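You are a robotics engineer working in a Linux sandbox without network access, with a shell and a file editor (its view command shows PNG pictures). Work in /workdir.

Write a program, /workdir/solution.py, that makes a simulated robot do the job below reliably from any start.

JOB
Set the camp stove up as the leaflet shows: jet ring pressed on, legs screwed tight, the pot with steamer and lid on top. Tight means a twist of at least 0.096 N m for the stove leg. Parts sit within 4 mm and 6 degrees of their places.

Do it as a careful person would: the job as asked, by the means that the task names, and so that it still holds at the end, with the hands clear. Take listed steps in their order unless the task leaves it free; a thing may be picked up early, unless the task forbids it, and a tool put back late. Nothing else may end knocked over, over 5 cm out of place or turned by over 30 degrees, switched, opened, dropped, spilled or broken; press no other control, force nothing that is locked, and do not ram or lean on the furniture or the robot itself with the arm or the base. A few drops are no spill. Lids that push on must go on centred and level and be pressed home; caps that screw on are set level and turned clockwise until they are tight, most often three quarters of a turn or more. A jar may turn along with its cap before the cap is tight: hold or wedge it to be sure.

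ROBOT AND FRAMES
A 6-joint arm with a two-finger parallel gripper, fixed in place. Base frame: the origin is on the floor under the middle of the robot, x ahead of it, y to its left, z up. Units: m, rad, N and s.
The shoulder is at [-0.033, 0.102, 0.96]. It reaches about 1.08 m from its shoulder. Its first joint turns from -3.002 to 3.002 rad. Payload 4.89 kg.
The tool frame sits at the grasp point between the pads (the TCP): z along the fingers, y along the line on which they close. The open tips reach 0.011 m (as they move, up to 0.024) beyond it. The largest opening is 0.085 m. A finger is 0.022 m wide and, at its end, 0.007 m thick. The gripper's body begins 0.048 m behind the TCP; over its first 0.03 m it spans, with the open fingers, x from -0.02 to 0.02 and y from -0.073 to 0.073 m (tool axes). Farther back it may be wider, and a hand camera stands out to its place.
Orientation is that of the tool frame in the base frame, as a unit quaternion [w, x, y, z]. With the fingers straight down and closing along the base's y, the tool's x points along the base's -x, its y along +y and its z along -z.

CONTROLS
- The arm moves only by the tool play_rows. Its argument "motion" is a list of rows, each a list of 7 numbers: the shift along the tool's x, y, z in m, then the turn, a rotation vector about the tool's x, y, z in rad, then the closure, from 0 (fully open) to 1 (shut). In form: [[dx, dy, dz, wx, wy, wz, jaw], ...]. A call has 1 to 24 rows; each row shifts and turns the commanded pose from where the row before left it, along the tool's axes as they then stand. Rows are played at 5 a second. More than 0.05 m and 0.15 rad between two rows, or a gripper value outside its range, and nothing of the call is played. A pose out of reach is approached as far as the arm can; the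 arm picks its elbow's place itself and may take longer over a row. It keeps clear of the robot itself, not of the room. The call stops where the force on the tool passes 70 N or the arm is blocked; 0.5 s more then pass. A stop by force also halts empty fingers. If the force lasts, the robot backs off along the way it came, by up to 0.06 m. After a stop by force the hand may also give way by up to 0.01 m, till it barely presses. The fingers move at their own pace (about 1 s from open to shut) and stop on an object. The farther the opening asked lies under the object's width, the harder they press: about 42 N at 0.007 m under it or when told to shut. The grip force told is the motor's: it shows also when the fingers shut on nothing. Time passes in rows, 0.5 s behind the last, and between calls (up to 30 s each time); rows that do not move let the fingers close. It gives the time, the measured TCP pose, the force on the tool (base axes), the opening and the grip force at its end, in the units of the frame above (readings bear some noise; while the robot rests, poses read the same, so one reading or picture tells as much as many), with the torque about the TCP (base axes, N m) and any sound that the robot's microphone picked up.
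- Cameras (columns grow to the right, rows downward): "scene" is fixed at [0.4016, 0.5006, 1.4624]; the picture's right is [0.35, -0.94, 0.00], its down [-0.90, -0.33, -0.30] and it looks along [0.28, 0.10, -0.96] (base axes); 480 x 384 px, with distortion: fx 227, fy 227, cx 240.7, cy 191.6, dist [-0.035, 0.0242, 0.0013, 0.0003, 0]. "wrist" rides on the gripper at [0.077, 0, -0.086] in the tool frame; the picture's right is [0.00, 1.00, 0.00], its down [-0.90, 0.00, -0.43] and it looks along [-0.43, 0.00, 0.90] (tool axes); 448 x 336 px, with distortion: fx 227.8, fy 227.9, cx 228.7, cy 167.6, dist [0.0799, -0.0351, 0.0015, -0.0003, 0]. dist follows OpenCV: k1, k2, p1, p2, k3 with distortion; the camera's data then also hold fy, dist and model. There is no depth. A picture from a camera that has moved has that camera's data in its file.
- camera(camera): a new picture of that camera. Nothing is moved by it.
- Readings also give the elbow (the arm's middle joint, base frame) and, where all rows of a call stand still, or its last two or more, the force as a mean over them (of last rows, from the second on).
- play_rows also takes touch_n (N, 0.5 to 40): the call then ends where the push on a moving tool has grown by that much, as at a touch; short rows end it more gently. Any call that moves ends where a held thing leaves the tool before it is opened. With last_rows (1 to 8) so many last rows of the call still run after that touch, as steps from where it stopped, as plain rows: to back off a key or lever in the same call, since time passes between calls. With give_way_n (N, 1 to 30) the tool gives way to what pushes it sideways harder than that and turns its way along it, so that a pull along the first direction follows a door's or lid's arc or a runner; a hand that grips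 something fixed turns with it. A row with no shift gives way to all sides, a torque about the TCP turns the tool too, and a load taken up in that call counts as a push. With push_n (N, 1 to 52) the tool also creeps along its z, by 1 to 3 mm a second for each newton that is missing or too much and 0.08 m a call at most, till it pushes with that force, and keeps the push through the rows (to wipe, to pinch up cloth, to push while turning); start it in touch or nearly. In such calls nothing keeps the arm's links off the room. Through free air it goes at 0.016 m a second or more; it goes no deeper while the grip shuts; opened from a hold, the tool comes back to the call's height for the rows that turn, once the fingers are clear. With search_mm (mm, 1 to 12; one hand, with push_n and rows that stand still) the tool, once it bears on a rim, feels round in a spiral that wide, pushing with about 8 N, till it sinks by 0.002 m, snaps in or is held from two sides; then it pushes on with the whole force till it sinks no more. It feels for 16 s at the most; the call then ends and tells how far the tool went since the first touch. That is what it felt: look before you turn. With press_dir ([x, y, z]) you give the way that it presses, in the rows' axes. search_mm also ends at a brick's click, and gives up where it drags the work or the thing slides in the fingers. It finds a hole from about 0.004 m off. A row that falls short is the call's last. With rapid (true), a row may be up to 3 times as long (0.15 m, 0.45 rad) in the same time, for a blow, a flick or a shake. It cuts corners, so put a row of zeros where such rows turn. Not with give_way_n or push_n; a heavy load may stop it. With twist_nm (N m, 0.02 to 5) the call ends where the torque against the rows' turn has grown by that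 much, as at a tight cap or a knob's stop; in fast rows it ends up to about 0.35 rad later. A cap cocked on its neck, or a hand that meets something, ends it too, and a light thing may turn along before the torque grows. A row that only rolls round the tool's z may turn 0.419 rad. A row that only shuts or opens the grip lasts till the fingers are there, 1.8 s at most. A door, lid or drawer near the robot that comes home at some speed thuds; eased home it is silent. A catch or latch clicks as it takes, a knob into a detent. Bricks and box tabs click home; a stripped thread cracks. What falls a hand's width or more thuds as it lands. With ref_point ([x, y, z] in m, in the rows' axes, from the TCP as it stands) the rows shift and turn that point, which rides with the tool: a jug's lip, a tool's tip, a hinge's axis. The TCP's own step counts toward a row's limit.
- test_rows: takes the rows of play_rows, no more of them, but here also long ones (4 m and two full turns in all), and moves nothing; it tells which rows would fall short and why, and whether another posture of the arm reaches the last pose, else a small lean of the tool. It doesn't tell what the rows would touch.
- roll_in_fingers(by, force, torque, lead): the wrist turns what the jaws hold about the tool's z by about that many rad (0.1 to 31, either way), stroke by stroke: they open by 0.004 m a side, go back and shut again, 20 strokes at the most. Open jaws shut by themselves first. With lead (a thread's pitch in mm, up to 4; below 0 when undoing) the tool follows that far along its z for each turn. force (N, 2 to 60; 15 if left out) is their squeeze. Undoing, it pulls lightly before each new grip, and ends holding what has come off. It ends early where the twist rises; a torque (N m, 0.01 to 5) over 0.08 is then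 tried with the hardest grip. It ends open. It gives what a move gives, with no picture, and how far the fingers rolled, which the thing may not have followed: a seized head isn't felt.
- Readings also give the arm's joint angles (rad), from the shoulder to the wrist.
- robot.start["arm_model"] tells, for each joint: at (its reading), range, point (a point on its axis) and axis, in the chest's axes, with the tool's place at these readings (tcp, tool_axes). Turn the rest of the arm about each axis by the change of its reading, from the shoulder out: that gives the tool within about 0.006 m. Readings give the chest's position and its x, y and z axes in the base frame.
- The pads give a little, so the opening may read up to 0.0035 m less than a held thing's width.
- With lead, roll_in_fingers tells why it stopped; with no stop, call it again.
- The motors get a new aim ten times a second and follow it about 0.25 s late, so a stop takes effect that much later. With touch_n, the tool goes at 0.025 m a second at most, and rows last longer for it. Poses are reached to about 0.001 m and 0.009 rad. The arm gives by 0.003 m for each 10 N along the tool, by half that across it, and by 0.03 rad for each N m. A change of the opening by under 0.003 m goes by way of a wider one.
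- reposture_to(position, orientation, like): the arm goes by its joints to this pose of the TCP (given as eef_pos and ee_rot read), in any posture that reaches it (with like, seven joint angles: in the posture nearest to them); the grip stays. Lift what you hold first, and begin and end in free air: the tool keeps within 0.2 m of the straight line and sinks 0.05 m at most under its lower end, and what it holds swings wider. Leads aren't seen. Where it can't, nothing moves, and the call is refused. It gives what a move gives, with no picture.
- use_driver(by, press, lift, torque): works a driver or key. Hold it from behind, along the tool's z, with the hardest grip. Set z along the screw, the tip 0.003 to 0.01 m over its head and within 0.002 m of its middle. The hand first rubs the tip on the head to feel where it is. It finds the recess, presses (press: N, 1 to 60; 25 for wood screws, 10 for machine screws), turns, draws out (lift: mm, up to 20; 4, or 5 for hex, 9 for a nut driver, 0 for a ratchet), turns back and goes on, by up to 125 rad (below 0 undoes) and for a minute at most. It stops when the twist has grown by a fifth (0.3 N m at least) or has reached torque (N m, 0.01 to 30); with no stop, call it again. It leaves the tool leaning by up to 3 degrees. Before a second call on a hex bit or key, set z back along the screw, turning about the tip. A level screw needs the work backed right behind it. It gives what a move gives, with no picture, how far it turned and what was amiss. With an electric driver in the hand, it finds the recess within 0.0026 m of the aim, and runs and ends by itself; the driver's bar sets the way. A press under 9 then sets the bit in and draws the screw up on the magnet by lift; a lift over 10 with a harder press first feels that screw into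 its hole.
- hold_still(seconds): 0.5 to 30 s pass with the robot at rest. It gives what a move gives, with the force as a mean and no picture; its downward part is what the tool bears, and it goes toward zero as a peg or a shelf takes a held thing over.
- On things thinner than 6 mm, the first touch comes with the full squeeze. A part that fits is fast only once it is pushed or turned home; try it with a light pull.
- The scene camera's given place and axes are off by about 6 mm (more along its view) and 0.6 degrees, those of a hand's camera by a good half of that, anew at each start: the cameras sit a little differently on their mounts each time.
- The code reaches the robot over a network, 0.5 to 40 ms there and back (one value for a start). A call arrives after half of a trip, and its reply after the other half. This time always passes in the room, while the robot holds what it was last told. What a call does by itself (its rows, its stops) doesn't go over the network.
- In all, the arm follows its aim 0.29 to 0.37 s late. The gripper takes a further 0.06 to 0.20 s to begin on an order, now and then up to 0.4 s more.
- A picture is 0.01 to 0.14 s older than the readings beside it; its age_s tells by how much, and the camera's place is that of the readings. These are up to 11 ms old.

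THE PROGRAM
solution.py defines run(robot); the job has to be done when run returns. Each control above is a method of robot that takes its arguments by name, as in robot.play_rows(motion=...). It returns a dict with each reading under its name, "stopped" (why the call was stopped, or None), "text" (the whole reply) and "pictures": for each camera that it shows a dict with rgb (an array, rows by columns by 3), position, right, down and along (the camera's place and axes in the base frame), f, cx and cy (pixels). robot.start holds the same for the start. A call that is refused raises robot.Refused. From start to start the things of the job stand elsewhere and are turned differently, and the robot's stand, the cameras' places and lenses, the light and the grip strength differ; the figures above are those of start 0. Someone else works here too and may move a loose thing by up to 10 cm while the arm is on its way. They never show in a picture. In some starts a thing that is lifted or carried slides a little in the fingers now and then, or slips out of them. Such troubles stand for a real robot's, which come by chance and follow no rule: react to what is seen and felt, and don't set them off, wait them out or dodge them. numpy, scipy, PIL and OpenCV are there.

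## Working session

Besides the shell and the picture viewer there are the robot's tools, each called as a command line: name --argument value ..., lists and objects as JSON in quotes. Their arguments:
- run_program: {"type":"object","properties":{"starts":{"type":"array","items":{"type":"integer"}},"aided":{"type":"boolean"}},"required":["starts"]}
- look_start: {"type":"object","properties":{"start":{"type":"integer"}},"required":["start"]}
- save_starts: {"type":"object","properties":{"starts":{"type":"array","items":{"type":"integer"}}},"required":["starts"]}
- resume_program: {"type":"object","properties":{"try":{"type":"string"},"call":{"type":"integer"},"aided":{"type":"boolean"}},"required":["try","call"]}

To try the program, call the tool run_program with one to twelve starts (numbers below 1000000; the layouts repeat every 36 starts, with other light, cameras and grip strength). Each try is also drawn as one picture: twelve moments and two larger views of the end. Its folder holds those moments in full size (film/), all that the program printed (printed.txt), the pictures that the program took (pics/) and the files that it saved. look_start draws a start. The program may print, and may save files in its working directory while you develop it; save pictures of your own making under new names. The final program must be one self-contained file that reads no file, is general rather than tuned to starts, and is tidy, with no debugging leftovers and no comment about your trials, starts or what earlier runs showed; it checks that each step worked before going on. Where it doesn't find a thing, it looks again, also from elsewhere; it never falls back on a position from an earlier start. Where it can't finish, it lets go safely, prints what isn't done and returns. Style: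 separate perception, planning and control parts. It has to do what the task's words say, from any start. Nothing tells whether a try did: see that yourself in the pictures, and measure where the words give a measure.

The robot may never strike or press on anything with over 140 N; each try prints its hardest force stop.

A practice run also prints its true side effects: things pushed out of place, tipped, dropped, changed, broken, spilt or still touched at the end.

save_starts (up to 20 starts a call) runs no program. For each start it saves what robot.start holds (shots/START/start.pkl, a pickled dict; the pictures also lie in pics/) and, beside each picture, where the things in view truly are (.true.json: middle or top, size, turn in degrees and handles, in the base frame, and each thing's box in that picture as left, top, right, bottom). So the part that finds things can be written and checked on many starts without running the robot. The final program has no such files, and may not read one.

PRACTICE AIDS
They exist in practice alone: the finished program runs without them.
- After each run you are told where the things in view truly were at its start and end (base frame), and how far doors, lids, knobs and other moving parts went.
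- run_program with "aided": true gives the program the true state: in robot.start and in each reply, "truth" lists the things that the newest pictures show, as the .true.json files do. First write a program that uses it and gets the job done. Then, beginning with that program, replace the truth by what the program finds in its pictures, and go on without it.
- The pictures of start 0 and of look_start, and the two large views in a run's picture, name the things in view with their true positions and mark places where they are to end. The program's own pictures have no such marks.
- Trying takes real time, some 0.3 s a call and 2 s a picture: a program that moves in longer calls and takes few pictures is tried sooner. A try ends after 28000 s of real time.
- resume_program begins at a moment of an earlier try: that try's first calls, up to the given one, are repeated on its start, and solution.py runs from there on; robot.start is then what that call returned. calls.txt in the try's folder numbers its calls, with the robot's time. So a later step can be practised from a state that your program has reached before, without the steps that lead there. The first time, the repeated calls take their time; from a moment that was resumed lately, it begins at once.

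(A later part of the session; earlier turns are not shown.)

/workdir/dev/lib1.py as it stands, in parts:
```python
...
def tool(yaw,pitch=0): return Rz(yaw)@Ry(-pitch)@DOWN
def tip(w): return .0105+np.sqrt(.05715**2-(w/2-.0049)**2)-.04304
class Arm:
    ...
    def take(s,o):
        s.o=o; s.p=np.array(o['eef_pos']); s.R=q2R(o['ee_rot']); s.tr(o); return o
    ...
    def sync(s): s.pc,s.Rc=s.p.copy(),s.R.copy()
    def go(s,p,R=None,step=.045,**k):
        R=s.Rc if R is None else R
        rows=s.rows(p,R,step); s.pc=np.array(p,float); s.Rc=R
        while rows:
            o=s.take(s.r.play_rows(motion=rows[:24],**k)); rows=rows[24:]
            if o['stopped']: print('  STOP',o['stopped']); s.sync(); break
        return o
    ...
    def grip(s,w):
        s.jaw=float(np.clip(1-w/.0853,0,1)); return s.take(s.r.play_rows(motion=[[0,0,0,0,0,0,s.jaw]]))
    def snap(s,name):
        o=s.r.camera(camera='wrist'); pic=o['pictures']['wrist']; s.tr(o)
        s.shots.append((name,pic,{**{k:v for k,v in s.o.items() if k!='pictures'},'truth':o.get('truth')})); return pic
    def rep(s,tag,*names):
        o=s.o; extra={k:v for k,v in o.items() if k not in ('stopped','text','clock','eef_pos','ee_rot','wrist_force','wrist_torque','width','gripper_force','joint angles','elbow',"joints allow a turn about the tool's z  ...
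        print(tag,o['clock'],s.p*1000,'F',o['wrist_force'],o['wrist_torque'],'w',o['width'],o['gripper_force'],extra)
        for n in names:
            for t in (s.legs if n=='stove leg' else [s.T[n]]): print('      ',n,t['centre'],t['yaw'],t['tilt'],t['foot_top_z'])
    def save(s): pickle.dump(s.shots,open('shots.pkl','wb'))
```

```bash
cd /workdir; head -22 runs/009_start9/printed.txt | cut -c1-500; tail -2 runs/009_start9/calls.txt; cat dev/lib1.py > solution.py; cat >> solution.py <<'E'
Z=.74
def run(robot):
    a=Arm(robot)
    try: job(a,robot)
    finally: a.save()
def job(a,robot):
    for k in range(4):
        a.take(robot.roll_in_fingers(by=4.5,lead=1.0,torque=.13)); a.snap('roll'); a.rep('roll','stove leg','stove foot')
        if a.o['fingers rolled']<4.4: break
    print(a.o['text'])
E
```

```text
search 112.2 [441.4 513.2 831.1] F [0.8, -0.9, 0.5] [0.03, 0.01, 0.01] w 0.0162 39.8 {'mean force': [0.43, -3.0, 5.18], 'the tool went since the first touch': [-0.0002, -0.0007, -0.0053], 'stopped in row 3': 'it sank and bears again, or is held from two sides; the commanded pose is now the measured one'}
       stove leg [0.478, 0.686, 0.789] -47.0 0 [0.745, 0.833]
       stove leg [0.441, 0.513, 0.8] -47.0 0 [0.756, 0.844]
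       stove leg [0.544, 0.616, 0.789] -47.0 0 [0.745, 0.833]
       stove foot [0.477, 0.486, 0.751] 54.0 0 [0.74, 0.763]
clock: 112.2
eef_pos: [0.4414, 0.5132, 0.8311]
ee_rot: [-0.001, -0.387, 0.922, -0.002]
wrist_force: [0.8, -0.9, 0.5]
mean force: [0.43, -3.0, 5.18]
wrist_torque: [0.03, 0.01, 0.01]
width: 0.0162
gripper_force: 39.8
joint angles: [0.721, 0.552, 0.0, 1.705, 2.253, 1.573, -0.075]
elbow: [0.2249, 0.1523, 1.3219]
joints allow a turn about the tool's z of: [3.142, -2.967]
the tool went since the first touch: [-0.0002, -0.0007, -0.0053]
chest position: [-0.0001, -0.0001, 0.96]
chest axes: [[1.0, 0.0, 0.0], [0.0, 1.0, 0.0], [0.0, 0.0, 1.0]]
stopped in row 3: it sank and bears again, or is held from two sides; the commanded pose is now the measured one
roll 129.5 [440.7 512.8 831.1] F [-0.4, 0.2, -1.1] [0.0, 0.05, 0.01] w 0.0249 0.1 {'mean force': [-0.01, 0.06, 0.02], 'fingers rolled': 3.142, 'strokes': 3}
       stove leg [0.478, 0.686, 0.789] -47.0 0 [0.745, 0.833]
120 218.5 s roll_in_fingers
121 218.5 s camera
```

resume_program --try "runs/009_start9" --call 121 --aided true

```text
start 9: the program ran to its end; ended at 261 s after 4 calls; force stops 0; side effects: none; picture: runs/010_start9/film.png
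truly, at the start (base frame, m): stove foot middle [0.479, 0.486, 0.751], turned 55.0 degrees; brass burner middle [0.345, 0.754, 0.758], turned -42.0 degrees; wick tube middle [0.306, 0.435, 0.76], turned -43.0 degrees; wind shield middle [0.527, 0.293, 0.769], turned -45.0 degrees; trivet middle [0.243, 0.632, 0.745], turned 78.0 degrees; enamel pot middle [0.611, 0.384, 0.773], turned 133.0 degrees; steamer basket middle [0.722, 0.284, 0.76], turned -71.0 degrees; pot lid middle [0.621, 0.202, 0.753], turned -35.0 degrees; jet ring middle [0.417, 0.363, 0.75], turned -137.0 degrees; stove leg middle [0.478, 0.686, 0.789], turned -47.0 degrees; stove leg middle [0.511, 0.651, 0.789], turned -47.0 degrees; stove leg middle [0.544, 0.616, 0.789], turned -47.0 degrees; leg holder middle [0.511, 0.651, 0.748], turned -47.0 degrees; leaflet middle [0.667, 0.696, 0.873], turned -44.0 degrees
truly, at the end (base frame, m): stove foot middle [0.477, 0.486, 0.751], turned 54.0 degrees; brass burner middle [0.478, 0.487, 0.77], turned -38.0 degrees; wick tube middle [0.249, 0.516, 0.76], turned -46.0 degrees; wind shield middle [0.527, 0.293, 0.769], turned -45.0 degrees; trivet middle [0.243, 0.632, 0.745], turned 78.0 degrees; enamel pot middle [0.611, 0.384, 0.773], turned 133.0 degrees; steamer basket middle [0.722, 0.284, 0.76], turned -71.0 degrees; pot lid middle [0.621, 0.202, 0.753], turned -35.0 degrees; jet ring middle [0.478, 0.487, 0.79], turned -139.0 degrees; stove leg middle [0.441, 0.513, 0.796], turned -38.0 degrees; stove leg middle [0.544, 0.616, 0.789], turned -47.0 degrees; leg holder middle [0.511, 0.651, 0.748], turned -47.0 degrees; leaflet middle [0.667, 0.696, 0.873], turned -44.0 degrees
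roll 237.3 [440.8 513.5 829.9] F [0.4, -0.1, 0.2] [0.0, 0.0, 0.0] w 0.0248 0.0 {'mean force': [0.03, 0.14, 0.02], 'fingers rolled': 4.503, 'strokes': 3}
       stove leg [0.441, 0.513, 0.796] 50.0 0 [0.752, 0.84]
       stove leg [0.544, 0.616, 0.789] -47.0 0 [0.745, 0.833]
       stove foot [0.477, 0.486, 0.751] 54.0 0 [0.74, 0.763]
roll 260.7 [441.1 513.3 829.9] F [0.1, 0.2, 0.2] [0.01, -0.02, 0.02] w 0.0248 0.1 {'mean force': [-0.01, 0.25, 0.07], 'fingers rolled': 1.431, 'strokes': 3}
       stove leg [0.441, 0.513, 0.796] -38.0 0 [0.752, 0.84]
       stove leg [0.544, 0.616, 0.789] -47.0 0 [0.745, 0.833]
       stove foot [0.477, 0.486, 0.751] 54.0 0 [0.74, 0.763]
clock: 260.7
eef_pos: [0.4411, 0.5133, 0.8299]
ee_rot: [-0.004, -0.448, 0.894, -0.011]
wrist_force: [0.1, 0.2, 0.2]
mean force: [-0.01, 0.25, 0.07]
wrist_torque: [0.01, -0.02, 0.02]
width: 0.0248
gripper_force: 0.1
joint angles: [0.728, 0.559, 0.0, 1.695, 2.239, 1.59, -0.201]
elbow: [0.2226, 0.1538, 1.3198]
chest position: [-0.0001, -0.0001, 0.96]
chest axes: [[1.0, 0.0, 0.0], [0.0, 1.0, 0.0], [0.0, 0.0, 1.0]]
fingers rolled: 1.431
strokes: 3
stopped: the twist at the wrist rose to the torque asked for
```

```bash
cd /workdir; tail -2 runs/010_start9/calls.txt; cat dev/lib1.py > solution.py; cat >> solution.py <<'E'
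Z=.74
def run(robot):
    a=Arm(robot)
    try: job(a,robot)
    finally: a.save()
def tq(a,robot,n=10):
    v=[]
    for i in range(n):
        a.take(robot.hold_still(seconds=.5)); v.append(a.o['wrist_torque'])
    return np.mean(v,0)
def job(a,robot):
    print(tq(a,robot)*1000)
    a.grip(0); print(tq(a,robot)*1000)
    for k in range(16):
        a.take(robot.play_rows(motion=[[0,0,0,0,0,.004 if k<8 else .03,1]]))
        t=tq(a,robot); h=a.o.get('heard'); a.snap('t')
        print(k,t*1000,a.o['joint angles'][-1],a.o['mean force'],[l['yaw'] for l in a.legs if l['centre'][2]>.79],a.T['stove foot']['yaw'],a.T['stove foot']['centre'],h)
E
```

```text
124 260.7 s roll_in_fingers
125 260.7 s camera
```

resume_program --try "runs/010_start9" --call 125 --aided true

```text
start 9: the program ran to its end; ended at 463 s after 213 calls; force stops 0; side effects: cs leg1 is still touched; picture: runs/011_start9/film.png
truly, at the start (base frame, m): stove foot middle [0.479, 0.486, 0.751], turned 55.0 degrees; brass burner middle [0.345, 0.754, 0.758], turned -42.0 degrees; wick tube middle [0.306, 0.435, 0.76], turned -43.0 degrees; wind shield middle [0.527, 0.293, 0.769], turned -45.0 degrees; trivet middle [0.243, 0.632, 0.745], turned 78.0 degrees; enamel pot middle [0.611, 0.384, 0.773], turned 133.0 degrees; steamer basket middle [0.722, 0.284, 0.76], turned -71.0 degrees; pot lid middle [0.621, 0.202, 0.753], turned -35.0 degrees; jet ring middle [0.417, 0.363, 0.75], turned -137.0 degrees; stove leg middle [0.478, 0.686, 0.789], turned -47.0 degrees; stove leg middle [0.511, 0.651, 0.789], turned -47.0 degrees; stove leg middle [0.544, 0.616, 0.789], turned -47.0 degrees; leg holder middle [0.511, 0.651, 0.748], turned -47.0 degrees; leaflet middle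 [0.667, 0.696, 0.873], turned -44.0 degrees
truly, at the end (base frame, m): stove foot middle [0.477, 0.486, 0.751], turned 53.0 degrees; brass burner middle [0.477, 0.487, 0.77], turned -39.0 degrees; wick tube middle [0.249, 0.516, 0.76], turned -46.0 degrees; wind shield middle [0.527, 0.293, 0.769], turned -45.0 degrees; trivet middle [0.243, 0.632, 0.745], turned 78.0 degrees; enamel pot middle [0.611, 0.384, 0.773], turned 133.0 degrees; steamer basket middle [0.722, 0.284, 0.76], turned -71.0 degrees; pot lid middle [0.621, 0.202, 0.753], turned -35.0 degrees; jet ring middle [0.477, 0.487, 0.79], turned -139.0 degrees; stove leg middle [0.441, 0.513, 0.796], turned -49.0 degrees; stove leg middle [0.544, 0.616, 0.789], turned -47.0 degrees; leg holder middle [0.511, 0.651, 0.748], turned -47.0 degrees; leaflet middle [0.667, 0.696, 0.873], turned -44.0 degrees
[ 3. -1. -2.]
[17. 24.  5.]
0 [37. 65. 11.] -0.202 [-0.03, 0.19, 0.11] [-38.0] 54.0 [0.477, 0.486, 0.751] None
1 [74. 76. 20.] -0.202 [0.28, -0.13, 0.05] [-38.0] 54.0 [0.477, 0.486, 0.751] None
2 [141. 164.  55.] -0.194 [0.28, -0.08, 0.2] [-39.0] 53.0 [0.477, 0.486, 0.751] None
3 [31. 39. 71.] -0.187 [0.15, 0.23, 0.09] [-39.0] 53.0 [0.477, 0.486, 0.751] None
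4 [34. 69. 58.] -0.187 [0.52, -0.08, 0.32] [-39.0] 53.0 [0.477, 0.486, 0.751] None
5 [148. 171.  57.] -0.178 [0.1, -0.09, 0.08] [-39.0] 53.0 [0.477, 0.486, 0.751] None
6 [124. 142.  32.] -0.178 [0.08, -0.12, -0.04] [-39.0] 53.0 [0.477, 0.486, 0.751] None
7 [19. 37. 77.] -0.171 [0.41, -0.25, 0.2] [-39.0] 53.0 [0.477, 0.486, 0.751] None
8 [155. 175.  58.] -0.145 [0.39, -0.07, -0.03] [-41.0] 53.0 [0.477, 0.486, 0.751] None
9 [26. 31. 86.] -0.112 [0.46, 0.19, -0.18] [-42.0] 53.0 [0.477, 0.486, 0.751] None
10 [143. 167.  88.] -0.087 [0.47, 0.15, -0.33] [-43.0] 53.0 [0.477, 0.486, 0.751] None
11 [32. 43. 79.] -0.056 [0.7, -0.32, 0.09] [-45.0] 53.0 [0.477, 0.486, 0.751] None
12 [148. 212. 122.] -0.026 [-1.52, 2.41, -0.05] [-46.0] 53.0 [0.477, 0.486, 0.751] None
13 [142. 159.  11.] 0.007 [-0.32, 0.51, 0.04] [-48.0] 53.0 [0.477, 0.486, 0.751] None
14 [55. 70. 99.] 0.035 [0.41, -0.1, 0.03] [-48.0] 53.0 [0.477, 0.486, 0.751] None
15 [132. 152. 107.] 0.061 [0.79, 0.11, 0.07] [-49.0] 53.0 [0.477, 0.486, 0.751] None
```

```bash
cd /workdir; cat dev/lib1.py > solution.py; cat >> solution.py <<'E'
Z=.74
def run(robot):
    a=Arm(robot)
    try: job(a,robot)
    finally: a.save()
def job(a,robot):
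    a.jaw=0.7
    a.go(a.pc,tool(np.radians(46+30)))
    a.grip(0)
    for k in range(24):
        a.take(robot.play_rows(motion=[[0,0,0,0,0,.025,1]]*2)); t0=a.o['wrist_torque']; h=a.o.get('heard')
        v=[a.take(robot.hold_still(seconds=.5))['wrist_torque'][2] for i in range(4)]
        a.snap('t')
        print(k,t0,v,a.o['joint angles'][-1],a.o['mean force'],[l['yaw'] for l in a.legs if l['centre'][2]>.79],a.T['stove foot']['yaw'],a.T['stove foot']['centre'],h)
E
```

```text
(no output)
```

resume_program --try "runs/010_start9" --call 125 --aided true

```text
start 9: the program ran to its end; ended at 389 s after 146 calls; force stops 0; side effects: cs leg1 is still touched; picture: runs/012_start9/film.png
truly, at the start (base frame, m): stove foot middle [0.479, 0.486, 0.751], turned 55.0 degrees; brass burner middle [0.345, 0.754, 0.758], turned -42.0 degrees; wick tube middle [0.306, 0.435, 0.76], turned -43.0 degrees; wind shield middle [0.527, 0.293, 0.769], turned -45.0 degrees; trivet middle [0.243, 0.632, 0.745], turned 78.0 degrees; enamel pot middle [0.611, 0.384, 0.773], turned 133.0 degrees; steamer basket middle [0.722, 0.284, 0.76], turned -71.0 degrees; pot lid middle [0.621, 0.202, 0.753], turned -35.0 degrees; jet ring middle [0.417, 0.363, 0.75], turned -137.0 degrees; stove leg middle [0.478, 0.686, 0.789], turned -47.0 degrees; stove leg middle [0.511, 0.651, 0.789], turned -47.0 degrees; stove leg middle [0.544, 0.616, 0.789], turned -47.0 degrees; leg holder middle [0.511, 0.651, 0.748], turned -47.0 degrees; leaflet middle [0.667, 0.696, 0.873], turned -44.0 degrees
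truly, at the end (base frame, m): stove foot middle [0.477, 0.486, 0.751], turned 53.0 degrees; brass burner middle [0.477, 0.487, 0.77], turned -39.0 degrees; wick tube middle [0.249, 0.516, 0.76], turned -46.0 degrees; wind shield middle [0.527, 0.293, 0.769], turned -45.0 degrees; trivet middle [0.243, 0.632, 0.745], turned 78.0 degrees; enamel pot middle [0.611, 0.384, 0.773], turned 133.0 degrees; steamer basket middle [0.722, 0.284, 0.76], turned -71.0 degrees; pot lid middle [0.621, 0.202, 0.753], turned -35.0 degrees; jet ring middle [0.477, 0.487, 0.79], turned -139.0 degrees; stove leg middle [0.478, 0.686, 0.789], turned -47.0 degrees; stove leg middle [0.441, 0.513, 0.796], turned -49.0 degrees; stove leg middle [0.544, 0.616, 0.789], turned -47.0 degrees; leg holder middle [0.511, 0.651, 0.748], turned -47.0 degrees; leaflet middle [0.667, 0.696, 0.873], turned -44.0 degrees
.477, 0.486, 0.751] None
2 [0.05, 0.02, 0.17] [0.15, 0.18, 0.12, 0.11] -0.461 [0.29, -4.1, 0.69] [-46.0] 53.0 [0.477, 0.486, 0.751] None
3 [-0.02, 0.01, 0.22] [0.26, 0.22, 0.15, 0.17] -0.407 [1.99, -2.32, 0.28] [-49.0] 53.0 [0.477, 0.486, 0.751] None
4 [0.01, 0.0, 0.21] [0.21, 0.17, 0.14, 0.13] -0.363 [0.9, 0.08, -0.17] [-49.0] 53.0 [0.477, 0.486, 0.751] None
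5 [-0.01, 0.01, 0.18] [0.11, 0.11, 0.1, 0.07] -0.311 [0.01, -0.06, -0.03] [-49.0] 53.0 [0.477, 0.486, 0.751] None
6 [0.06, 0.04, 0.17] [0.03, 0.0, -0.01, -0.01] -0.258 [-0.1, 0.01, 2.53] [-49.0] 53.0 [0.477, 0.486, 0.751] None
7 [0.03, 0.01, 0.2] [0.15, 0.15, 0.16, 0.15] -0.209 [0.08, -0.47, -0.07] [-49.0] 53.0 [0.477, 0.486, 0.751] None
8 [0.03, 0.01, 0.17] [0.19, 0.24, 0.22, 0.22] -0.166 [0.75, 0.44, 2.53] [-49.0] 53.0 [0.477, 0.486, 0.751] None
9 [0.0, 0.0, 0.29] [0.26, 0.2, 0.2, 0.12] -0.113 [0.45, 0.19, 2.69] [-49.0] 53.0 [0.477, 0.486, 0.751] None
10 [-0.02, 0.04, 0.25] [0.21, 0.26, 0.2, 0.21] -0.066 [0.17, -0.38, 2.6] [-49.0] 53.0 [0.477, 0.486, 0.751] None
11 [0.01, -0.01, 0.24] [0.19, 0.2, 0.2, 0.19] -0.014 [0.31, -0.01, 2.52] [-49.0] 53.0 [0.477, 0.486, 0.751] None
12 [-0.01, -0.02, 0.22] [0.14, 0.19, 0.14, 0.09] 0.038 [0.35, 0.1, 2.52] [-49.0] 53.0 [0.477, 0.486, 0.751] None
13 [-0.03, 0.03, 0.16] [0.17, 0.12, 0.1, 0.13] 0.086 [-1.82, -2.26, 0.85] [-49.0] 53.0 [0.477, 0.486, 0.751] None
14 [0.01, -0.01, 0.16] [0.1, 0.11, 0.09, 0.02] 0.138 [0.32, -0.21, 2.68] [-49.0] 53.0 [0.477, 0.486, 0.751] None
15 [0.01, 0.01, 0.21] [0.17, 0.11, 0.14, 0.14] 0.183 [2.07, 1.99, 2.03] [-49.0] 53.0 [0.477, 0.486, 0.751] None
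16 [0.04, 0.04, 0.2] [0.2, 0.24, 0.19, 0.16] 0.234 [-0.5, -0.28, 0.12] [-49.0] 53.0 [0.477, 0.486, 0.751] None
17 [0.01, 0.02, 0.29] [0.29, 0.22, 0.22, 0.21] 0.281 [-2.23, 2.16, -0.11] [-49.0] 53.0 [0.477, 0.486, 0.751] None
18 [0.0, -0.01, 0.29] [0.25, 0.26, 0.21, 0.17] 0.332 [0.17, 0.35, 0.12] [-49.0] 53.0 [0.477, 0.486, 0.751] None
19 [0.0, -0.01, 0.23] [0.15, 0.15, 0.17, 0.11] 0.384 [-0.04, -0.06, -0.06] [-49.0] 53.0 [0.477, 0.486, 0.751] None
20 [0.01, 0.02, 0.2] [0.22, 0.19, 0.17, 0.16] 0.433 [-1.82, 2.7, -0.03] [-49.0] 53.0 [0.477, 0.486, 0.751] None
21 [0.0, 0.0, 0.17] [0.12, 0.12, 0.07, 0.07] 0.487 [0.03, 0.04, -0.04] [-49.0] 53.0 [0.477, 0.486, 0.751] None
22 [-0.01, -0.05, 0.18] [0.1, 0.1, 0.1, 0.06] 0.538 [-0.21, 0.06, 0.02] [-49.0] 53.0 [0.477, 0.486, 0.751] None
23 [0.01, -0.01, 0.25] [0.16, 0.19, 0.19, 0.14] 0.583 [0.42, 0.45, 0.08] [-49.0] 53.0 [0.477, 0.486, 0.751] None
```

```bash
cd /workdir; cat dev/lib1.py > solution.py; cat >> solution.py <<'E'
Z=.74
def run(robot):
    a=Arm(robot)
    try: job(a,robot)
    finally: a.save()
H=.95
def u(t): return np.array([np.cos(t),np.sin(t)])
def at(a,p):
    a.go(np.array(p)+[0,0,.004]); a.go(p)
def pick(a,n,cf,tipz,w,wopen,yaw,up=.05):
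    z=Z+tipz+tip(w)
    a.go([*a.pc[:2],H]); a.grip(wopen)
    for i in range(3):
        c,yw=cf()
        a.go([*c[:2],H],tool(yw)); a.snap('look '+n)
        if np.linalg.norm(cf()[0]-c)>.002: continue
        at(a,[*c[:2],z+up]); a.snap('pre '+n)
        if np.linalg.norm(cf()[0]-c)<.002: break
        a.go([*a.pc[:2],H])
    a.go(a.pc-[0,0,up],touch_n=8); a.rep('down')
    a.grip(0); a.rep('grip',n)
    a.go(a.pc+[0,0,.03],step=.015); a.go([*a.pc[:2],H]); a.take(a.r.hold_still(seconds=.6)); a.snap('held '+n); a.rep('held',n)
    return z
def place(a,n,xy,z,depth,wopen,R=None,lift=.06):
    a.go([*a.pc[:2],max(H,z+depth+.03)]); a.go([*xy,a.pc[2]],R); at(a,[*xy,z+depth+.004]); a.snap('over '+n); a.rep('over',n)
    a.go(a.pc-[0,0,depth+.012],touch_n=3,step=.004); a.snap('set '+n); a.rep('touch',n,'stove foot')
    if a.p[2]>z+.002:
        a.take(a.r.play_rows(motion=[[0,0,0,0,0,0,1]]*3,push_n=8,search_mm=3)); a.sync(); a.snap('search '+n); a.rep('search',n,'stove foot')
    if wopen:
        a.grip(wopen); a.go(a.pc+[0,0,lift]); a.snap('done '+n); a.rep('done',n,'stove foot')
def job(a,robot):
    yaw=np.radians(46); T=a.T
    C=lambda n: np.array(T[n]['centre'][:2])
    n='brass burner'
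    z=pick(a,n,lambda:(C(n),yaw),.014,.056,.075,yaw); place(a,n,C('stove foot'),z+.012,.014,.07)
    n='wick tube'
    z=pick(a,n,lambda:(C(n),yaw),.031,.033,.055,yaw); place(a,n,C('brass burner'),z+.012+.006,.032,.05)
    n='jet ring'
    z=pick(a,n,lambda:(C(n),yaw),.004,.057,.075,yaw); place(a,n,C('brass burner'),z+.04,.022,.07)
    n='stove leg'
    for k in range(3):
        def leg(): return np.array([l for l in a.legs if l['centre'][2]<.792][0]['centre'][:2]),yaw
        a.go([*a.pc[:2],H]); a.go([.5,.6,H]); a.snap('l')
        z=pick(a,n,leg,.005+.056,.016,.036,yaw)
        fy=np.radians(T['stove foot']['yaw']+90+120*k)
        place(a,n,C('stove foot')+.046*u(fy),z+.011,.008,0)
        a.take(robot.roll_in_fingers(by=31,lead=1.0,torque=.1)); a.sync(); a.snap('roll'); a.rep('roll','stove leg','stove foot')
        a.grip(0)
        for i in range(8):
            a.take(robot.play_rows(motion=[[0,0,0,0,0,.03,1]]*2)); print('   ',a.o['wrist_torque'],end='')
        a.sync(); a.grip(.03); a.go(a.pc+[0,0,.06]); a.snap('done leg'); a.rep('tight','stove leg','stove foot')
    n='wind shield'
    fy=np.radians(T['stove foot']['yaw']+90+60)
    z=pick(a,n,lambda:(C(n)+.0585*u(yaw+np.pi/2),yaw),.058-.022,.003,.03,yaw)
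    fy=(fy-yaw-np.pi/2+np.pi/3)%(2*np.pi/3)-np.pi/3+yaw+np.pi/2
    place(a,n,C('stove foot')+.0585*u(fy),z+.012,.09,.016,tool(fy-np.pi/2))
    n='trivet'
    def tv():
        t=np.radians(T[n]['yaw']+90); c=C(n)-.0115*u(t); t=(t-yaw+np.pi/3)%(2*np.pi/3)-np.pi/3+yaw
        return c+.0065*u(t),t
    z=pick(a,n,tv,.002,.04,.056,yaw)
    fy=np.radians(T['stove foot']['yaw']+90); fy=(fy-yaw+np.pi/3)%(2*np.pi/3)-np.pi/3+yaw
    place(a,n,C('stove foot')+.0065*u(fy),z+.086,.016,.052,tool(fy))
    n='enamel pot'
    z=pick(a,n,lambda:(C(n),yaw),.066-.022,.079,.0853,yaw); place(a,n,C('stove foot'),z+.096,.008,.0853,tool(yaw))
    n='steamer basket'
    z=pick(a,n,lambda:(C(n),yaw),.04-.011,.079,.0853,yaw); place(a,n,C('enamel pot'),z+.096+.066-.028,.03,.0853,tool(yaw))
    n='pot lid'
    z=pick(a,n,lambda:(C(n),yaw),.012,.018,.04,yaw); place(a,n,C('steamer basket'),z+.096+.066+.012-.005,.012,.04,tool(yaw))
E
```

```text
(no output)
```

run_program --starts '[9]' --aided true

```text
start 9: the program ran to its end; ended at 405 s after 302 calls; force stops 0; side effects: none; picture: runs/013_start9/film.png
truly, at the start (base frame, m): stove foot middle [0.479, 0.486, 0.751], turned 55.0 degrees; brass burner middle [0.345, 0.754, 0.758], turned -42.0 degrees; wick tube middle [0.306, 0.435, 0.76], turned -43.0 degrees; wind shield middle [0.527, 0.293, 0.769], turned -45.0 degrees; trivet middle [0.243, 0.632, 0.745], turned 78.0 degrees; enamel pot middle [0.611, 0.384, 0.773], turned 133.0 degrees; steamer basket middle [0.722, 0.284, 0.76], turned -71.0 degrees; pot lid middle [0.621, 0.202, 0.753], turned -35.0 degrees; jet ring middle [0.417, 0.363, 0.75], turned -137.0 degrees; stove leg middle [0.478, 0.686, 0.789], turned -47.0 degrees; stove leg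 middle [0.511, 0.651, 0.789], turned -47.0 degrees; stove leg middle [0.544, 0.616, 0.789], turned -47.0 degrees; leg holder middle [0.511, 0.651, 0.748], turned -47.0 degrees; leaflet middle [0.667, 0.696, 0.873], turned -44.0 degrees
truly, at the end (base frame, m): stove foot middle [0.478, 0.485, 0.751], turned 56.0 degrees; brass burner middle [0.479, 0.484, 0.77], turned -41.0 degrees; wind shield middle [0.527, 0.293, 0.769], turned -45.0 degrees; trivet middle [0.243, 0.632, 0.745], turned 78.0 degrees; enamel pot middle [0.483, 0.478, 0.833], turned 123.0 degrees; steamer basket middle [0.481, 0.476, 0.875], turned -64.0 degrees; pot lid middle [0.474, 0.468, 0.899], turned -37.0 degrees; jet ring middle [0.479, 0.484, 0.79], turned -136.0 degrees; stove leg middle [0.441, 0.51, 0.797], turned -49.0 degrees; stove leg middle [0.511, 0.651, 0.789], turned -47.0 degrees; stove leg middle [0.544, 0.616, 0.789], turned -47.0 degrees; leg holder middle [0.511, 0.651, 0.748], turned -47.0 degrees; leaflet middle [0.667, 0.696, 0.873], turned -44.0 degrees
rce': [-0.33, -0.21, 1.64]}
       steamer basket [0.721, 0.285, 0.76] -71.0 0 [0.74, 0.78]
held 366.7 [716.6 282.3 950.4] F [-0.9, -0.3, -1.6] [-0.01, -0.01, -0.01] w 0.0789 39.1 {'mean force': [0.32, 0.07, -0.9]}
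       steamer basket [0.72, 0.285, 0.926] -71.0 0 [0.906, 0.946]
over 372.2 [482.1 477.6 950. ] F [0.1, 0.0, -1.2] [0.03, 0.02, 0.01] w 0.0789 38.7 {}
       steamer basket [0.485, 0.481, 0.926] -71.0 0 [0.906, 0.946]
  STOP stopped in row 11: the force on the tool changed by as much as was asked; the commanded pose now lies on the row's line, as far along as the tool got
touch 375.3 [481.8 478.8 910.2] F [-0.4, -0.2, 0.9] [0.03, 0.02, -0.02] w 0.0789 38.4 {'stopped in row 11': "the force on the tool changed by as much as was asked; the commanded pose now lies on the row's line, as far along as the tool got"}
       steamer basket [0.485, 0.482, 0.886] -71.0 0 [0.866, 0.906]
       stove foot [0.478, 0.485, 0.751] 56.0 0 [0.74, 0.763]
done 377.6 [480.7 479.3 971.5] F [-0.4, -0.1, 0.4] [0.0, -0.03, 0.02] w 0.0855 0.1 {}
       steamer basket [0.481, 0.476, 0.877] -64.0 25 [0.837, 0.916]
       stove foot [0.478, 0.485, 0.751] 56.0 0 [0.74, 0.763]
down 388.8 [621.8 204.2 775.8] F [-0.1, -0.7, -0.3] [-0.02, 0.02, -0.01] w 0.0406 0.1 {}
grip 390.4 [621.8 204.2 775.8] F [0.3, 0.2, 0.6] [-0.01, -0.02, 0.07] w 0.0177 40.2 {'mean force': [0.01, 0.07, 0.37]}
       pot lid [0.621, 0.203, 0.753] -35.0 0 [0.74, 0.767]
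held 394.2 [618.5 203.9 950. ] F [0.3, -1.2, -0.5] [-0.01, -0.01, -0.01] w 0.0177 39.7 {'mean force': [0.14, 0.01, -0.42]}
       pot lid [0.617, 0.203, 0.928] -35.0 0 [0.914, 0.941]
over 400.6 [479.6 476.4 961. ] F [0.0, -0.8, -0.7] [0.02, 0.01, 0.01] w 0.0177 39.5 {}
       pot lid [0.479, 0.475, 0.939] -35.0 0 [0.925, 0.952]
  STOP stopped in row 7: the force on the tool changed by as much as was asked; the commanded pose now lies on the row's line, as far along as the tool got
touch 402.8 [480.  476.6 942.2] F [-0.3, 0.2, -0.2] [-0.01, 0.02, 0.01] w 0.0177 39.7 {'stopped in row 7': "the force on the tool changed by as much as was asked; the commanded pose now lies on the row's line, as far along as the tool got"}
       pot lid [0.479, 0.476, 0.92] -35.0 0 [0.906, 0.934]
       stove foot [0.478, 0.485, 0.751] 56.0 0 [0.74, 0.763]
done 405.2 [ 481.1  479.3 1002.7] F [0.3, 0.8, 0.0] [-0.03, 0.02, 0.02] w 0.0397 0.0 {}
       pot lid [0.474, 0.468, 0.899] -37.0 22 [0.869, 0.929]
       stove foot [0.478, 0.485, 0.751] 56.0 0 [0.74, 0.763]
```

```bash
cd /workdir; grep -v STOP runs/013_start9/printed.txt | grep -v "0.745, 0.833" | sed 's/; the commanded pose[^}]*//' | cut -c1-260
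```

```text
down 8.7 [345.3 755.3 772.7] F [0.0, -0.1, -0.2] [0.04, -0.03, 0.0] w 0.075 0.0 {}
grip 10.7 [345.3 755.4 773. ] F [0.1, 0.4, -0.5] [-0.03, -0.01, -0.01] w 0.056 39.1 {'mean force': [0.13, -0.18, 0.23]}
       brass burner [0.345, 0.755, 0.758] -42.0 0 [0.74, 0.776]
held 14.6 [343.6 754.  949.4] F [0.1, -0.7, -0.8] [0.01, -0.01, -0.02] w 0.056 39.1 {'mean force': [-0.28, 0.14, -1.42]}
       brass burner [0.343, 0.753, 0.935] -42.0 0 [0.917, 0.953]
over 21.5 [479.8 486.1 804.9] F [-0.7, 0.5, -1.2] [0.01, 0.0, 0.02] w 0.056 38.8 {}
       brass burner [0.479, 0.485, 0.79] -42.0 0 [0.772, 0.808]
touch 23.6 [480.1 486.1 785. ] F [-0.2, -0.3, 0.9] [-0.04, 0.01, 0.07] w 0.056 38.8 {'stopped in row 7': "the force on the tool changed by as much as was asked}
       brass burner [0.48, 0.485, 0.77] -42.0 0 [0.752, 0.788]
       stove foot [0.479, 0.486, 0.751] 55.0 0 [0.74, 0.763]
done 25.7 [480.1 485.9 845.3] F [0.4, -0.1, 0.3] [0.0, 0.01, 0.03] w 0.0701 0.1 {}
       brass burner [0.48, 0.485, 0.77] -42.0 0 [0.752, 0.788]
       stove foot [0.479, 0.486, 0.751] 55.0 0 [0.74, 0.763]
down 34.9 [305. 435. 795.] F [0.3, -0.6, -0.3] [-0.01, -0.01, -0.01] w 0.0552 0.0 {}
grip 36.5 [305.  435.  795.3] F [0.1, -0.1, 0.3] [-0.01, 0.0, -0.01] w 0.0329 39.4 {'mean force': [-0.03, 0.08, 0.39]}
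       wick tube [0.305, 0.436, 0.76] -43.0 0 [0.74, 0.78]
held 40.2 [306.6 435.2 950.2] F [0.4, 0.5, -0.4] [0.02, -0.01, 0.02] w 0.0329 39.3 {'mean force': [0.1, 0.01, -0.19]}
       wick tube [0.307, 0.436, 0.915] -43.0 0 [0.895, 0.935]
over 44.8 [480.6 484.6 848.6] F [0.8, 0.5, -0.8] [-0.06, 0.01, -0.01] w 0.0329 39.7 {}
       wick tube [0.481, 0.485, 0.813] -43.0 0 [0.793, 0.833]
touch 46.2 [480.4 484.7 841.7] F [-0.3, 0.2, 0.0] [0.0, -0.01, -0.02] w 0.0329 39.3 {'stopped in row 4': "the force on the tool changed by as much as was asked}
       wick tube [0.481, 0.485, 0.806] -43.0 0 [0.786, 0.827]
       stove foot [0.479, 0.486, 0.751] 55.0 0 [0.74, 0.763]
search 57.2 [478.6 482.2 811.8] F [0.7, 1.0, 0.0] [0.02, 0.02, 0.0] w 0.0329 39.8 {'mean force': [-0.91, -0.33, 6.26], 'the tool went since the first touch': [-0.0014, -0.0028, 0.0005], 'stopped in row 3': 'it sank and bears again, or is held from two sides}
       wick tube [0.48, 0.483, 0.777] -42.0 2 [0.756, 0.797]
       stove foot [0.479, 0.486, 0.751] 55.0 0 [0.74, 0.763]
done 59.6 [478.5 481.9 872.3] F [-0.6, 0.9, -0.3] [-0.01, 0.0, 0.0] w 0.0497 0.1 {}
       wick tube [0.48, 0.484, 0.776] -37.0 0 [0.756, 0.796]
       stove foot [0.479, 0.486, 0.751] 55.0 0 [0.74, 0.763]
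down 68.2 [417.3 363.4 763.3] F [-0.1, 0.0, -1.2] [0.01, 0.03, 0.0] w 0.0749 0.1 {}
grip 70.2 [417.3 363.4 763.6] F [-0.2, 0.0, 3.3] [-0.03, 0.01, -0.02] w 0.0567 38.5 {'mean force': [-0.31, -0.39, 1.49]}
       jet ring [0.417, 0.363, 0.75] -137.0 0 [0.74, 0.76]
held 74.2 [417.  363.3 948.3] F [0.3, 0.3, 0.0] [0.02, 0.04, 0.0] w 0.0567 38.8 {'mean force': [0.02, -0.35, -0.62]}
       jet ring [0.417, 0.363, 0.935] -137.0 0 [0.925, 0.945]
over 78.7 [478.2 484.2 829.7] F [-0.1, 0.1, 0.1] [0.01, 0.01, -0.02] w 0.0567 38.3 {}
       jet ring [0.478, 0.484, 0.816] -137.0 0 [0.806, 0.826]
touch 81.0 [479.5 484.8 803.8] F [0.0, 2.0, -0.6] [0.07, -0.02, 0.02] w 0.0567 38.6 {'heard': 'snap', 'stopped in row 9': "the force on the tool changed by as much as was asked}
       jet ring [0.479, 0.485, 0.79] -137.0 0 [0.78, 0.8]
       stove foot [0.479, 0.486, 0.751] 55.0 0 [0.74, 0.763]
done 83.3 [480.2 484.2 864.4] F [0.0, -0.3, -0.3] [0.02, -0.03, 0.01] w 0.0702 0.1 {}
       jet ring [0.479, 0.485, 0.79] -137.0 0 [0.78, 0.8]
       stove foot [0.479, 0.486, 0.751] 55.0 0 [0.74, 0.763]
down 93.9 [478.9 686.  826.8] F [-0.2, 0.5, -0.8] [-0.01, 0.01, -0.01] w 0.0361 0.0 {}
grip 95.3 [478.9 686.  826.9] F [-0.3, 0.4, 0.5] [-0.01, 0.0, -0.01] w 0.016 39.8 {'mean force': [0.06, 0.04, 0.3]}
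held 99.0 [478.9 686.1 950.4] F [-0.3, -0.8, -1.2] [-0.01, -0.02, 0.01] w 0.016 39.6 {'mean force': [-0.13, 0.14, -0.76]}
       stove leg [0.479, 0.686, 0.912] -47.0 1 [0.868, 0.956]
over 103.4 [440.9 512.8 849.5] F [-0.1, -1.0, -0.9] [0.01, -0.03, -0.02] w 0.016 39.7 {}
       stove leg [0.441, 0.513, 0.812] -47.0 0 [0.768, 0.856]
touch 105.1 [442.  512.1 838.1] F [0.1, 0.1, -0.3] [-0.02, -0.03, 0.0] w 0.016 39.9 {'stopped in row 6': "the force on the tool changed by as much as was asked}
       stove leg [0.442, 0.512, 0.8] -47.0 0 [0.756, 0.844]
       stove foot [0.479, 0.486, 0.751] 55.0 0 [0.74, 0.763]
roll 168.2 [441.5 511.8 836.4] F [-0.7, -0.4, 0.4] [0.0, 0.0, -0.04] w 0.0249 0.1 {'mean force': [-0.01, 0.23, -0.01], 'fingers rolled': 18.5, 'strokes': 7}
       stove leg [0.442, 0.512, 0.797] -28.0 0 [0.753, 0.841]
       stove foot [0.478, 0.486, 0.751] 55.0 0 [0.74, 0.763]
    [0.0, 0.0, 0.04]    [0.07, 0.02, 0.03]    [0.0, -0.03, 0.04]    [0.03, -0.01, 0.01]    [0.03, -0.06, 0.0]    [-0.1, -0.13, 0.04]    [0.07, -0.13, 0.01]    [-0.01, 0.01, 0.03]tight 180.6 [444.  507.9 897. ] F [-0.2, 0.3, 0.6] [-0.04, -0.02, -0.01] w 0.0299 
       stove leg [0.441, 0.51, 0.797] -49.0 0 [0.753, 0.841]
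       stove foot [0.478, 0.485, 0.751] 56.0 0 [0.74, 0.763]
down 190.3 [471.8 548.7 826.4] F [-0.1, -0.2, 0.1] [-0.01, -0.01, 0.0] w 0.0356 0.0 {}
grip 191.8 [471.8 548.6 826.5] F [-1.3, 0.2, -0.2] [-0.02, -0.01, 0.03] w 0.0001 31.8 {'mean force': [-0.02, 0.15, -0.07]}
       stove leg [0.441, 0.51, 0.797] -49.0 0 [0.753, 0.841]
held 195.6 [471.5 544.  948.8] F [0.3, 0.7, -0.8] [-0.02, 0.01, -0.01] w 0.0001 32.4 {'mean force': [-0.24, 0.06, 0.02]}
       stove leg [0.441, 0.51, 0.797] -49.0 0 [0.753, 0.841]
over 200.3 [474.8 569.8 847.9] F [0.3, -0.3, -0.3] [-0.02, -0.03, -0.01] w 0.0001 32.5 {}
       stove leg [0.441, 0.51, 0.797] -49.0 0 [0.753, 0.841]
touch 202.2 [474.8 569.6 829.1] F [0.1, 0.1, -0.5] [0.02, -0.01, 0.01] w 0.0001 32.5 {}
       stove leg [0.441, 0.51, 0.797] -49.0 0 [0.753, 0.841]
       stove foot [0.478, 0.485, 0.751] 56.0 0 [0.74, 0.763]
roll 204.3 [475.4 569.1 829.1] F [0.3, -1.2, -0.7] [0.05, 0.03, -0.01] w 0.0001 32.2 {'mean force': [-0.05, -0.05, 0.07], 'fingers rolled': 0.0, 'strokes': 0}
       stove leg [0.441, 0.51, 0.797] -49.0 0 [0.753, 0.841]
       stove foot [0.478, 0.485, 0.751] 56.0 0 [0.74, 0.763]
    [0.01, 0.0, -0.01]    [-0.05, -0.02, -0.03]    [-0.04, -0.03, 0.01]    [0.04, -0.01, -0.02]    [-0.02, 0.02, -0.02]    [0.02, 0.01, 0.04]    [0.01, 0.02, 0.01]    [0.02, -0.01, -0.05]tight 216.1 [487.  552.6 888. ] F [-0.6, 1.9, -0.9] [-0.03, 0.0, 0.01] w 
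       stove leg [0.441, 0.51, 0.797] -49.0 0 [0.753, 0.841]
       stove foot [0.478, 0.485, 0.751] 56.0 0 [0.74, 0.763]
down 225.8 [490.  580.  826.9] F [-0.1, 0.0, 0.0] [-0.02, 0.01, 0.01] w 0.0361 0.0 {}
grip 227.0 [490.  579.9 826.9] F [0.3, -0.4, -0.2] [0.0, -0.05, -0.03] w 0.0002 32.1 {'mean force': [0.04, 0.06, 0.19]}
       stove leg [0.441, 0.51, 0.797] -49.0 0 [0.753, 0.841]
held 230.6 [497.1 574.4 949.1] F [0.1, 0.3, -0.1] [0.0, -0.02, -0.04] w 0.0002 32.3 {'mean force': [0.17, 0.13, 0.2]}
       stove leg [0.441, 0.51, 0.797] -49.0 0 [0.753, 0.841]
over 234.6 [491.1 602.9 851.3] F [-0.6, -0.8, -0.6] [-0.01, 0.01, 0.01] w 0.0002 32.0 {}
       stove leg [0.441, 0.51, 0.797] -49.0 0 [0.753, 0.841]
touch 236.7 [489.7 604.4 831.3] F [0.1, -0.7, -0.7] [0.0, -0.02, 0.0] w 0.0002 32.5 {}
       stove leg [0.441, 0.51, 0.797] -49.0 0 [0.753, 0.841]
       stove foot [0.478, 0.485, 0.751] 56.0 0 [0.74, 0.763]
roll 237.7 [489.7 604.3 831.4] F [-0.5, 0.4, -0.3] [-0.03, -0.02, -0.02] w 0.0002 32.4 {'fingers rolled': 0.0, 'strokes': 0}
       stove leg [0.441, 0.51, 0.797] -49.0 0 [0.753, 0.841]
       stove foot [0.478, 0.485, 0.751] 56.0 0 [0.74, 0.763]
    [-0.01, -0.01, 0.03]    [0.0, 0.0, 0.02]    [0.02, 0.0, 0.0]    [0.04, 0.03, 0.0]    [-0.02, 0.01, -0.02]    [-0.01, 0.0, -0.01]    [-0.02, -0.01, 0.0]    [-0.02, 0.02, 0.01]tight 249.7 [499.9 592.4 891.6] F [0.2, 0.4, 0.2] [-0.01, 0.01, 0.01] w 0.03 0.0 {
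       stove leg [0.441, 0.51, 0.797] -49.0 0 [0.753, 0.841]
       stove foot [0.478, 0.485, 0.751] 56.0 0 [0.74, 0.763]
down 256.3 [488.  600.2 835.7] F [-0.4, -0.1, -0.5] [0.01, 0.0, 0.0] w 0.03 0.1 {'out of reach, approached as far as the arm can': 'row 1 (row 1: joint 6 at its end (1 is at the shoulder); short by 0.009 m and 0.017 rad)'}
grip 257.7 [488.  600.2 835.7] F [-0.6, -0.9, -0.3] [-0.02, 0.03, 0.03] w 0.0 31.3 {'mean force': [-0.04, 0.09, 0.16]}
       wind shield [0.527, 0.293, 0.769] -45.0 0 [0.74, 0.798]
held 261.4 [507.1 586.5 983.4] F [0.4, -0.2, -0.4] [-0.02, 0.01, 0.03] w 0.0 31.9 {'mean force': [0.11, -0.03, -0.03]}
       wind shield [0.527, 0.293, 0.769] -45.0 0 [0.74, 0.798]
over 266.5 [503.7 574.3 938.9] F [-0.2, 0.8, -0.1] [0.01, 0.04, -0.01] w 0.0 32.6 {}
       wind shield [0.527, 0.293, 0.769] -45.0 0 [0.74, 0.798]
touch 273.1 [493.9 579.4 857.6] F [0.7, 0.3, 0.0] [0.04, -0.01, 0.01] w 0.0 31.8 {}
       wind shield [0.527, 0.293, 0.769] -45.0 0 [0.74, 0.798]
       stove foot [0.478, 0.485, 0.751] 56.0 0 [0.74, 0.763]
search 285.8 [487.2 584.7 797.9] F [-0.3, 0.1, 0.1] [0.01, 0.01, 0.03] w 0.0 31.7 {'mean force': [0.03, 0.02, -0.05], 'out of reach, approached as far as the arm can': 'row 3 (row 3: joint 6 at its end (1 is at the shoulder); short by 0.0 m and 0.0 rad)'}
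       wind shield [0.527, 0.293, 0.769] -45.0 0 [0.74, 0.798]
       stove foot [0.478, 0.485, 0.751] 56.0 0 [0.74, 0.763]
done 288.4 [486.4 585.3 857.7] F [0.7, 0.0, 0.0] [-0.03, -0.01, -0.01] w 0.0161 0.1 {}
       wind shield [0.527, 0.293, 0.769] -45.0 0 [0.74, 0.798]
       stove foot [0.478, 0.485, 0.751] 56.0 0 [0.74, 0.763]
down 298.2 [466.9 597.9 799.5] F [-0.3, 0.5, 0.2] [0.01, 0.02, 0.0] w 0.0559 0.0 {}
grip 299.9 [467.1 598.1 799.6] F [-0.4, -0.5, -1.0] [-0.01, 0.02, 0.03] w 0.0001 32.5 {'mean force': [-0.02, -0.04, -0.31]}
       trivet [0.243, 0.632, 0.745] 78.0 0 [0.74, 0.75]
held 303.7 [495.  580.3 981.5] F [0.4, 0.3, 0.7] [-0.04, 0.03, 0.0] w 0.0001 32.4 {'mean force': [0.0, -0.1, -0.36]}
       trivet [0.243, 0.632, 0.745] 78.0 0 [0.74, 0.75]
over 308.5 [467.9 597.  907.6] F [-0.5, 0.2, -0.6] [0.0, 0.01, 0.03] w 0.0001 31.8 {}
       trivet [0.243, 0.632, 0.745] 78.0 0 [0.74, 0.75]
touch 310.0 [466.6 598.4 897.3] F [0.1, -0.1, -0.7] [0.0, 0.02, 0.02] w 0.0001 32.5 {'out of reach, approached as far as the arm can': 'row 4 (row 4: joint 6 at its end (1 is at the shoulder); short by 0.004 m and 0.017 rad)'}
       trivet [0.243, 0.632, 0.745] 78.0 0 [0.74, 0.75]
       stove foot [0.478, 0.485, 0.751] 56.0 0 [0.74, 0.763]
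search 322.7 [458.4 603.6 843.4] F [-0.3, 0.4, 0.1] [-0.01, 0.0, 0.0] w 0.0001 31.5 {'mean force': [0.04, 0.05, 0.05], 'out of reach, approached as far as the arm can': 'row 3 (row 3: joint 6 at its end (1 is at the shoulder); short by 0.0 m and 0.0 rad)'}
       trivet [0.243, 0.632, 0.745] 78.0 0 [0.74, 0.75]
       stove foot [0.478, 0.485, 0.751] 56.0 0 [0.74, 0.763]
done 325.7 [457.2 603.7 903.1] F [0.4, 1.0, 0.0] [0.03, -0.01, 0.03] w 0.0517 0.0 {}
       trivet [0.243, 0.632, 0.745] 78.0 0 [0.74, 0.75]
       stove foot [0.478, 0.485, 0.751] 56.0 0 [0.74, 0.763]
down 338.6 [607.6 385.1 797.7] F [0.0, -0.1, -0.7] [-0.03, -0.05, -0.01] w 0.0847 0.1 {}
grip 340.5 [607.7 385.1 798.2] F [0.5, -0.5, 0.2] [-0.01, -0.01, -0.02] w 0.0789 39.3 {'mean force': [0.13, -0.06, 0.28]}
       enamel pot [0.609, 0.386, 0.773] 133.0 0 [0.74, 0.806]
held 344.1 [607.7 382.9 951.8] F [-0.4, -0.2, -1.4] [-0.03, -0.02, 0.01] w 0.0789 38.8 {'mean force': [0.05, 0.03, -1.45]}
       enamel pot [0.609, 0.384, 0.927] 133.0 0 [0.894, 0.96]
over 348.1 [475.5 486.6 905.3] F [0.3, -0.4, -1.7] [0.0, 0.0, 0.02] w 0.0789 38.8 {}
       enamel pot [0.476, 0.487, 0.88] 133.0 0 [0.847, 0.913]
touch 350.0 [475.8 486.3 885.1] F [0.5, -0.2, -1.3] [0.02, -0.01, 0.02] w 0.0789 38.9 {}
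       enamel pot [0.477, 0.487, 0.86] 133.0 0 [0.827, 0.893]
       stove foot [0.478, 0.485, 0.751] 56.0 0 [0.74, 0.763]
done 352.2 [474.3 487.5 946.4] F [-0.7, -0.3, 0.3] [-0.03, 0.02, 0.03] w 0.0853 0.1 {}
       enamel pot [0.483, 0.478, 0.833] 123.0 0 [0.8, 0.866]
       stove foot [0.478, 0.485, 0.751] 56.0 0 [0.74, 0.763]
down 361.0 [717.6 282.1 783.9] F [-0.9, -0.4, 0.2] [0.02, 0.02, 0.04] w 0.0853 0.1 {}
grip 362.9 [717.7 282.1 784.2] F [-0.1, 0.3, 2.7] [0.0, 0.04, 0.01] w 0.0789 38.6 {'mean force': [-0.33, -0.21, 1.64]}
       steamer basket [0.721, 0.285, 0.76] -71.0 0 [0.74, 0.78]
held 366.7 [716.6 282.3 950.4] F [-0.9, -0.3, -1.6] [-0.01, -0.01, -0.01] w 0.0789 39.1 {'mean force': [0.32, 0.07, -0.9]}
       steamer basket [0.72, 0.285, 0.926] -71.0 0 [0.906, 0.946]
over 372.2 [482.1 477.6 950. ] F [0.1, 0.0, -1.2] [0.03, 0.02, 0.01] w 0.0789 38.7 {}
       steamer basket [0.485, 0.481, 0.926] -71.0 0 [0.906, 0.946]
touch 375.3 [481.8 478.8 910.2] F [-0.4, -0.2, 0.9] [0.03, 0.02, -0.02] w 0.0789 38.4 {'stopped in row 11': "the force on the tool changed by as much as was asked}
       steamer basket [0.485, 0.482, 0.886] -71.0 0 [0.866, 0.906]
       stove foot [0.478, 0.485, 0.751] 56.0 0 [0.74, 0.763]
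done 377.6 [480.7 479.3 971.5] F [-0.4, -0.1, 0.4] [0.0, -0.03, 0.02] w 0.0855 0.1 {}
       steamer basket [0.481, 0.476, 0.877] -64.0 25 [0.837, 0.916]
       stove foot [0.478, 0.485, 0.751] 56.0 0 [0.74, 0.763]
down 388.8 [621.8 204.2 775.8] F [-0.1, -0.7, -0.3] [-0.02, 0.02, -0.01] w 0.0406 0.1 {}
grip 390.4 [621.8 204.2 775.8] F [0.3, 0.2, 0.6] [-0.01, -0.02, 0.07] w 0.0177 40.2 {'mean force': [0.01, 0.07, 0.37]}
       pot lid [0.621, 0.203, 0.753] -35.0 0 [0.74, 0.767]
held 394.2 [618.5 203.9 950. ] F [0.3, -1.2, -0.5] [-0.01, -0.01, -0.01] w 0.0177 39.7 {'mean force': [0.14, 0.01, -0.42]}
       pot lid [0.617, 0.203, 0.928] -35.0 0 [0.914, 0.941]
over 400.6 [479.6 476.4 961. ] F [0.0, -0.8, -0.7] [0.02, 0.01, 0.01] w 0.0177 39.5 {}
       pot lid [0.479, 0.475, 0.939] -35.0 0 [0.925, 0.952]
touch 402.8 [480.  476.6 942.2] F [-0.3, 0.2, -0.2] [-0.01, 0.02, 0.01] w 0.0177 39.7 {'stopped in row 7': "the force on the tool changed by as much as was asked}
       pot lid [0.479, 0.476, 0.92] -35.0 0 [0.906, 0.934]
       stove foot [0.478, 0.485, 0.751] 56.0 0 [0.74, 0.763]
done 405.2 [ 481.1  479.3 1002.7] F [0.3, 0.8, 0.0] [-0.03, 0.02, 0.02] w 0.0397 0.0 {}
       pot lid [0.474, 0.468, 0.899] -37.0 22 [0.869, 0.929]
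       stove foot [0.478, 0.485, 0.751] 56.0 0 [0.74, 0.763]
```

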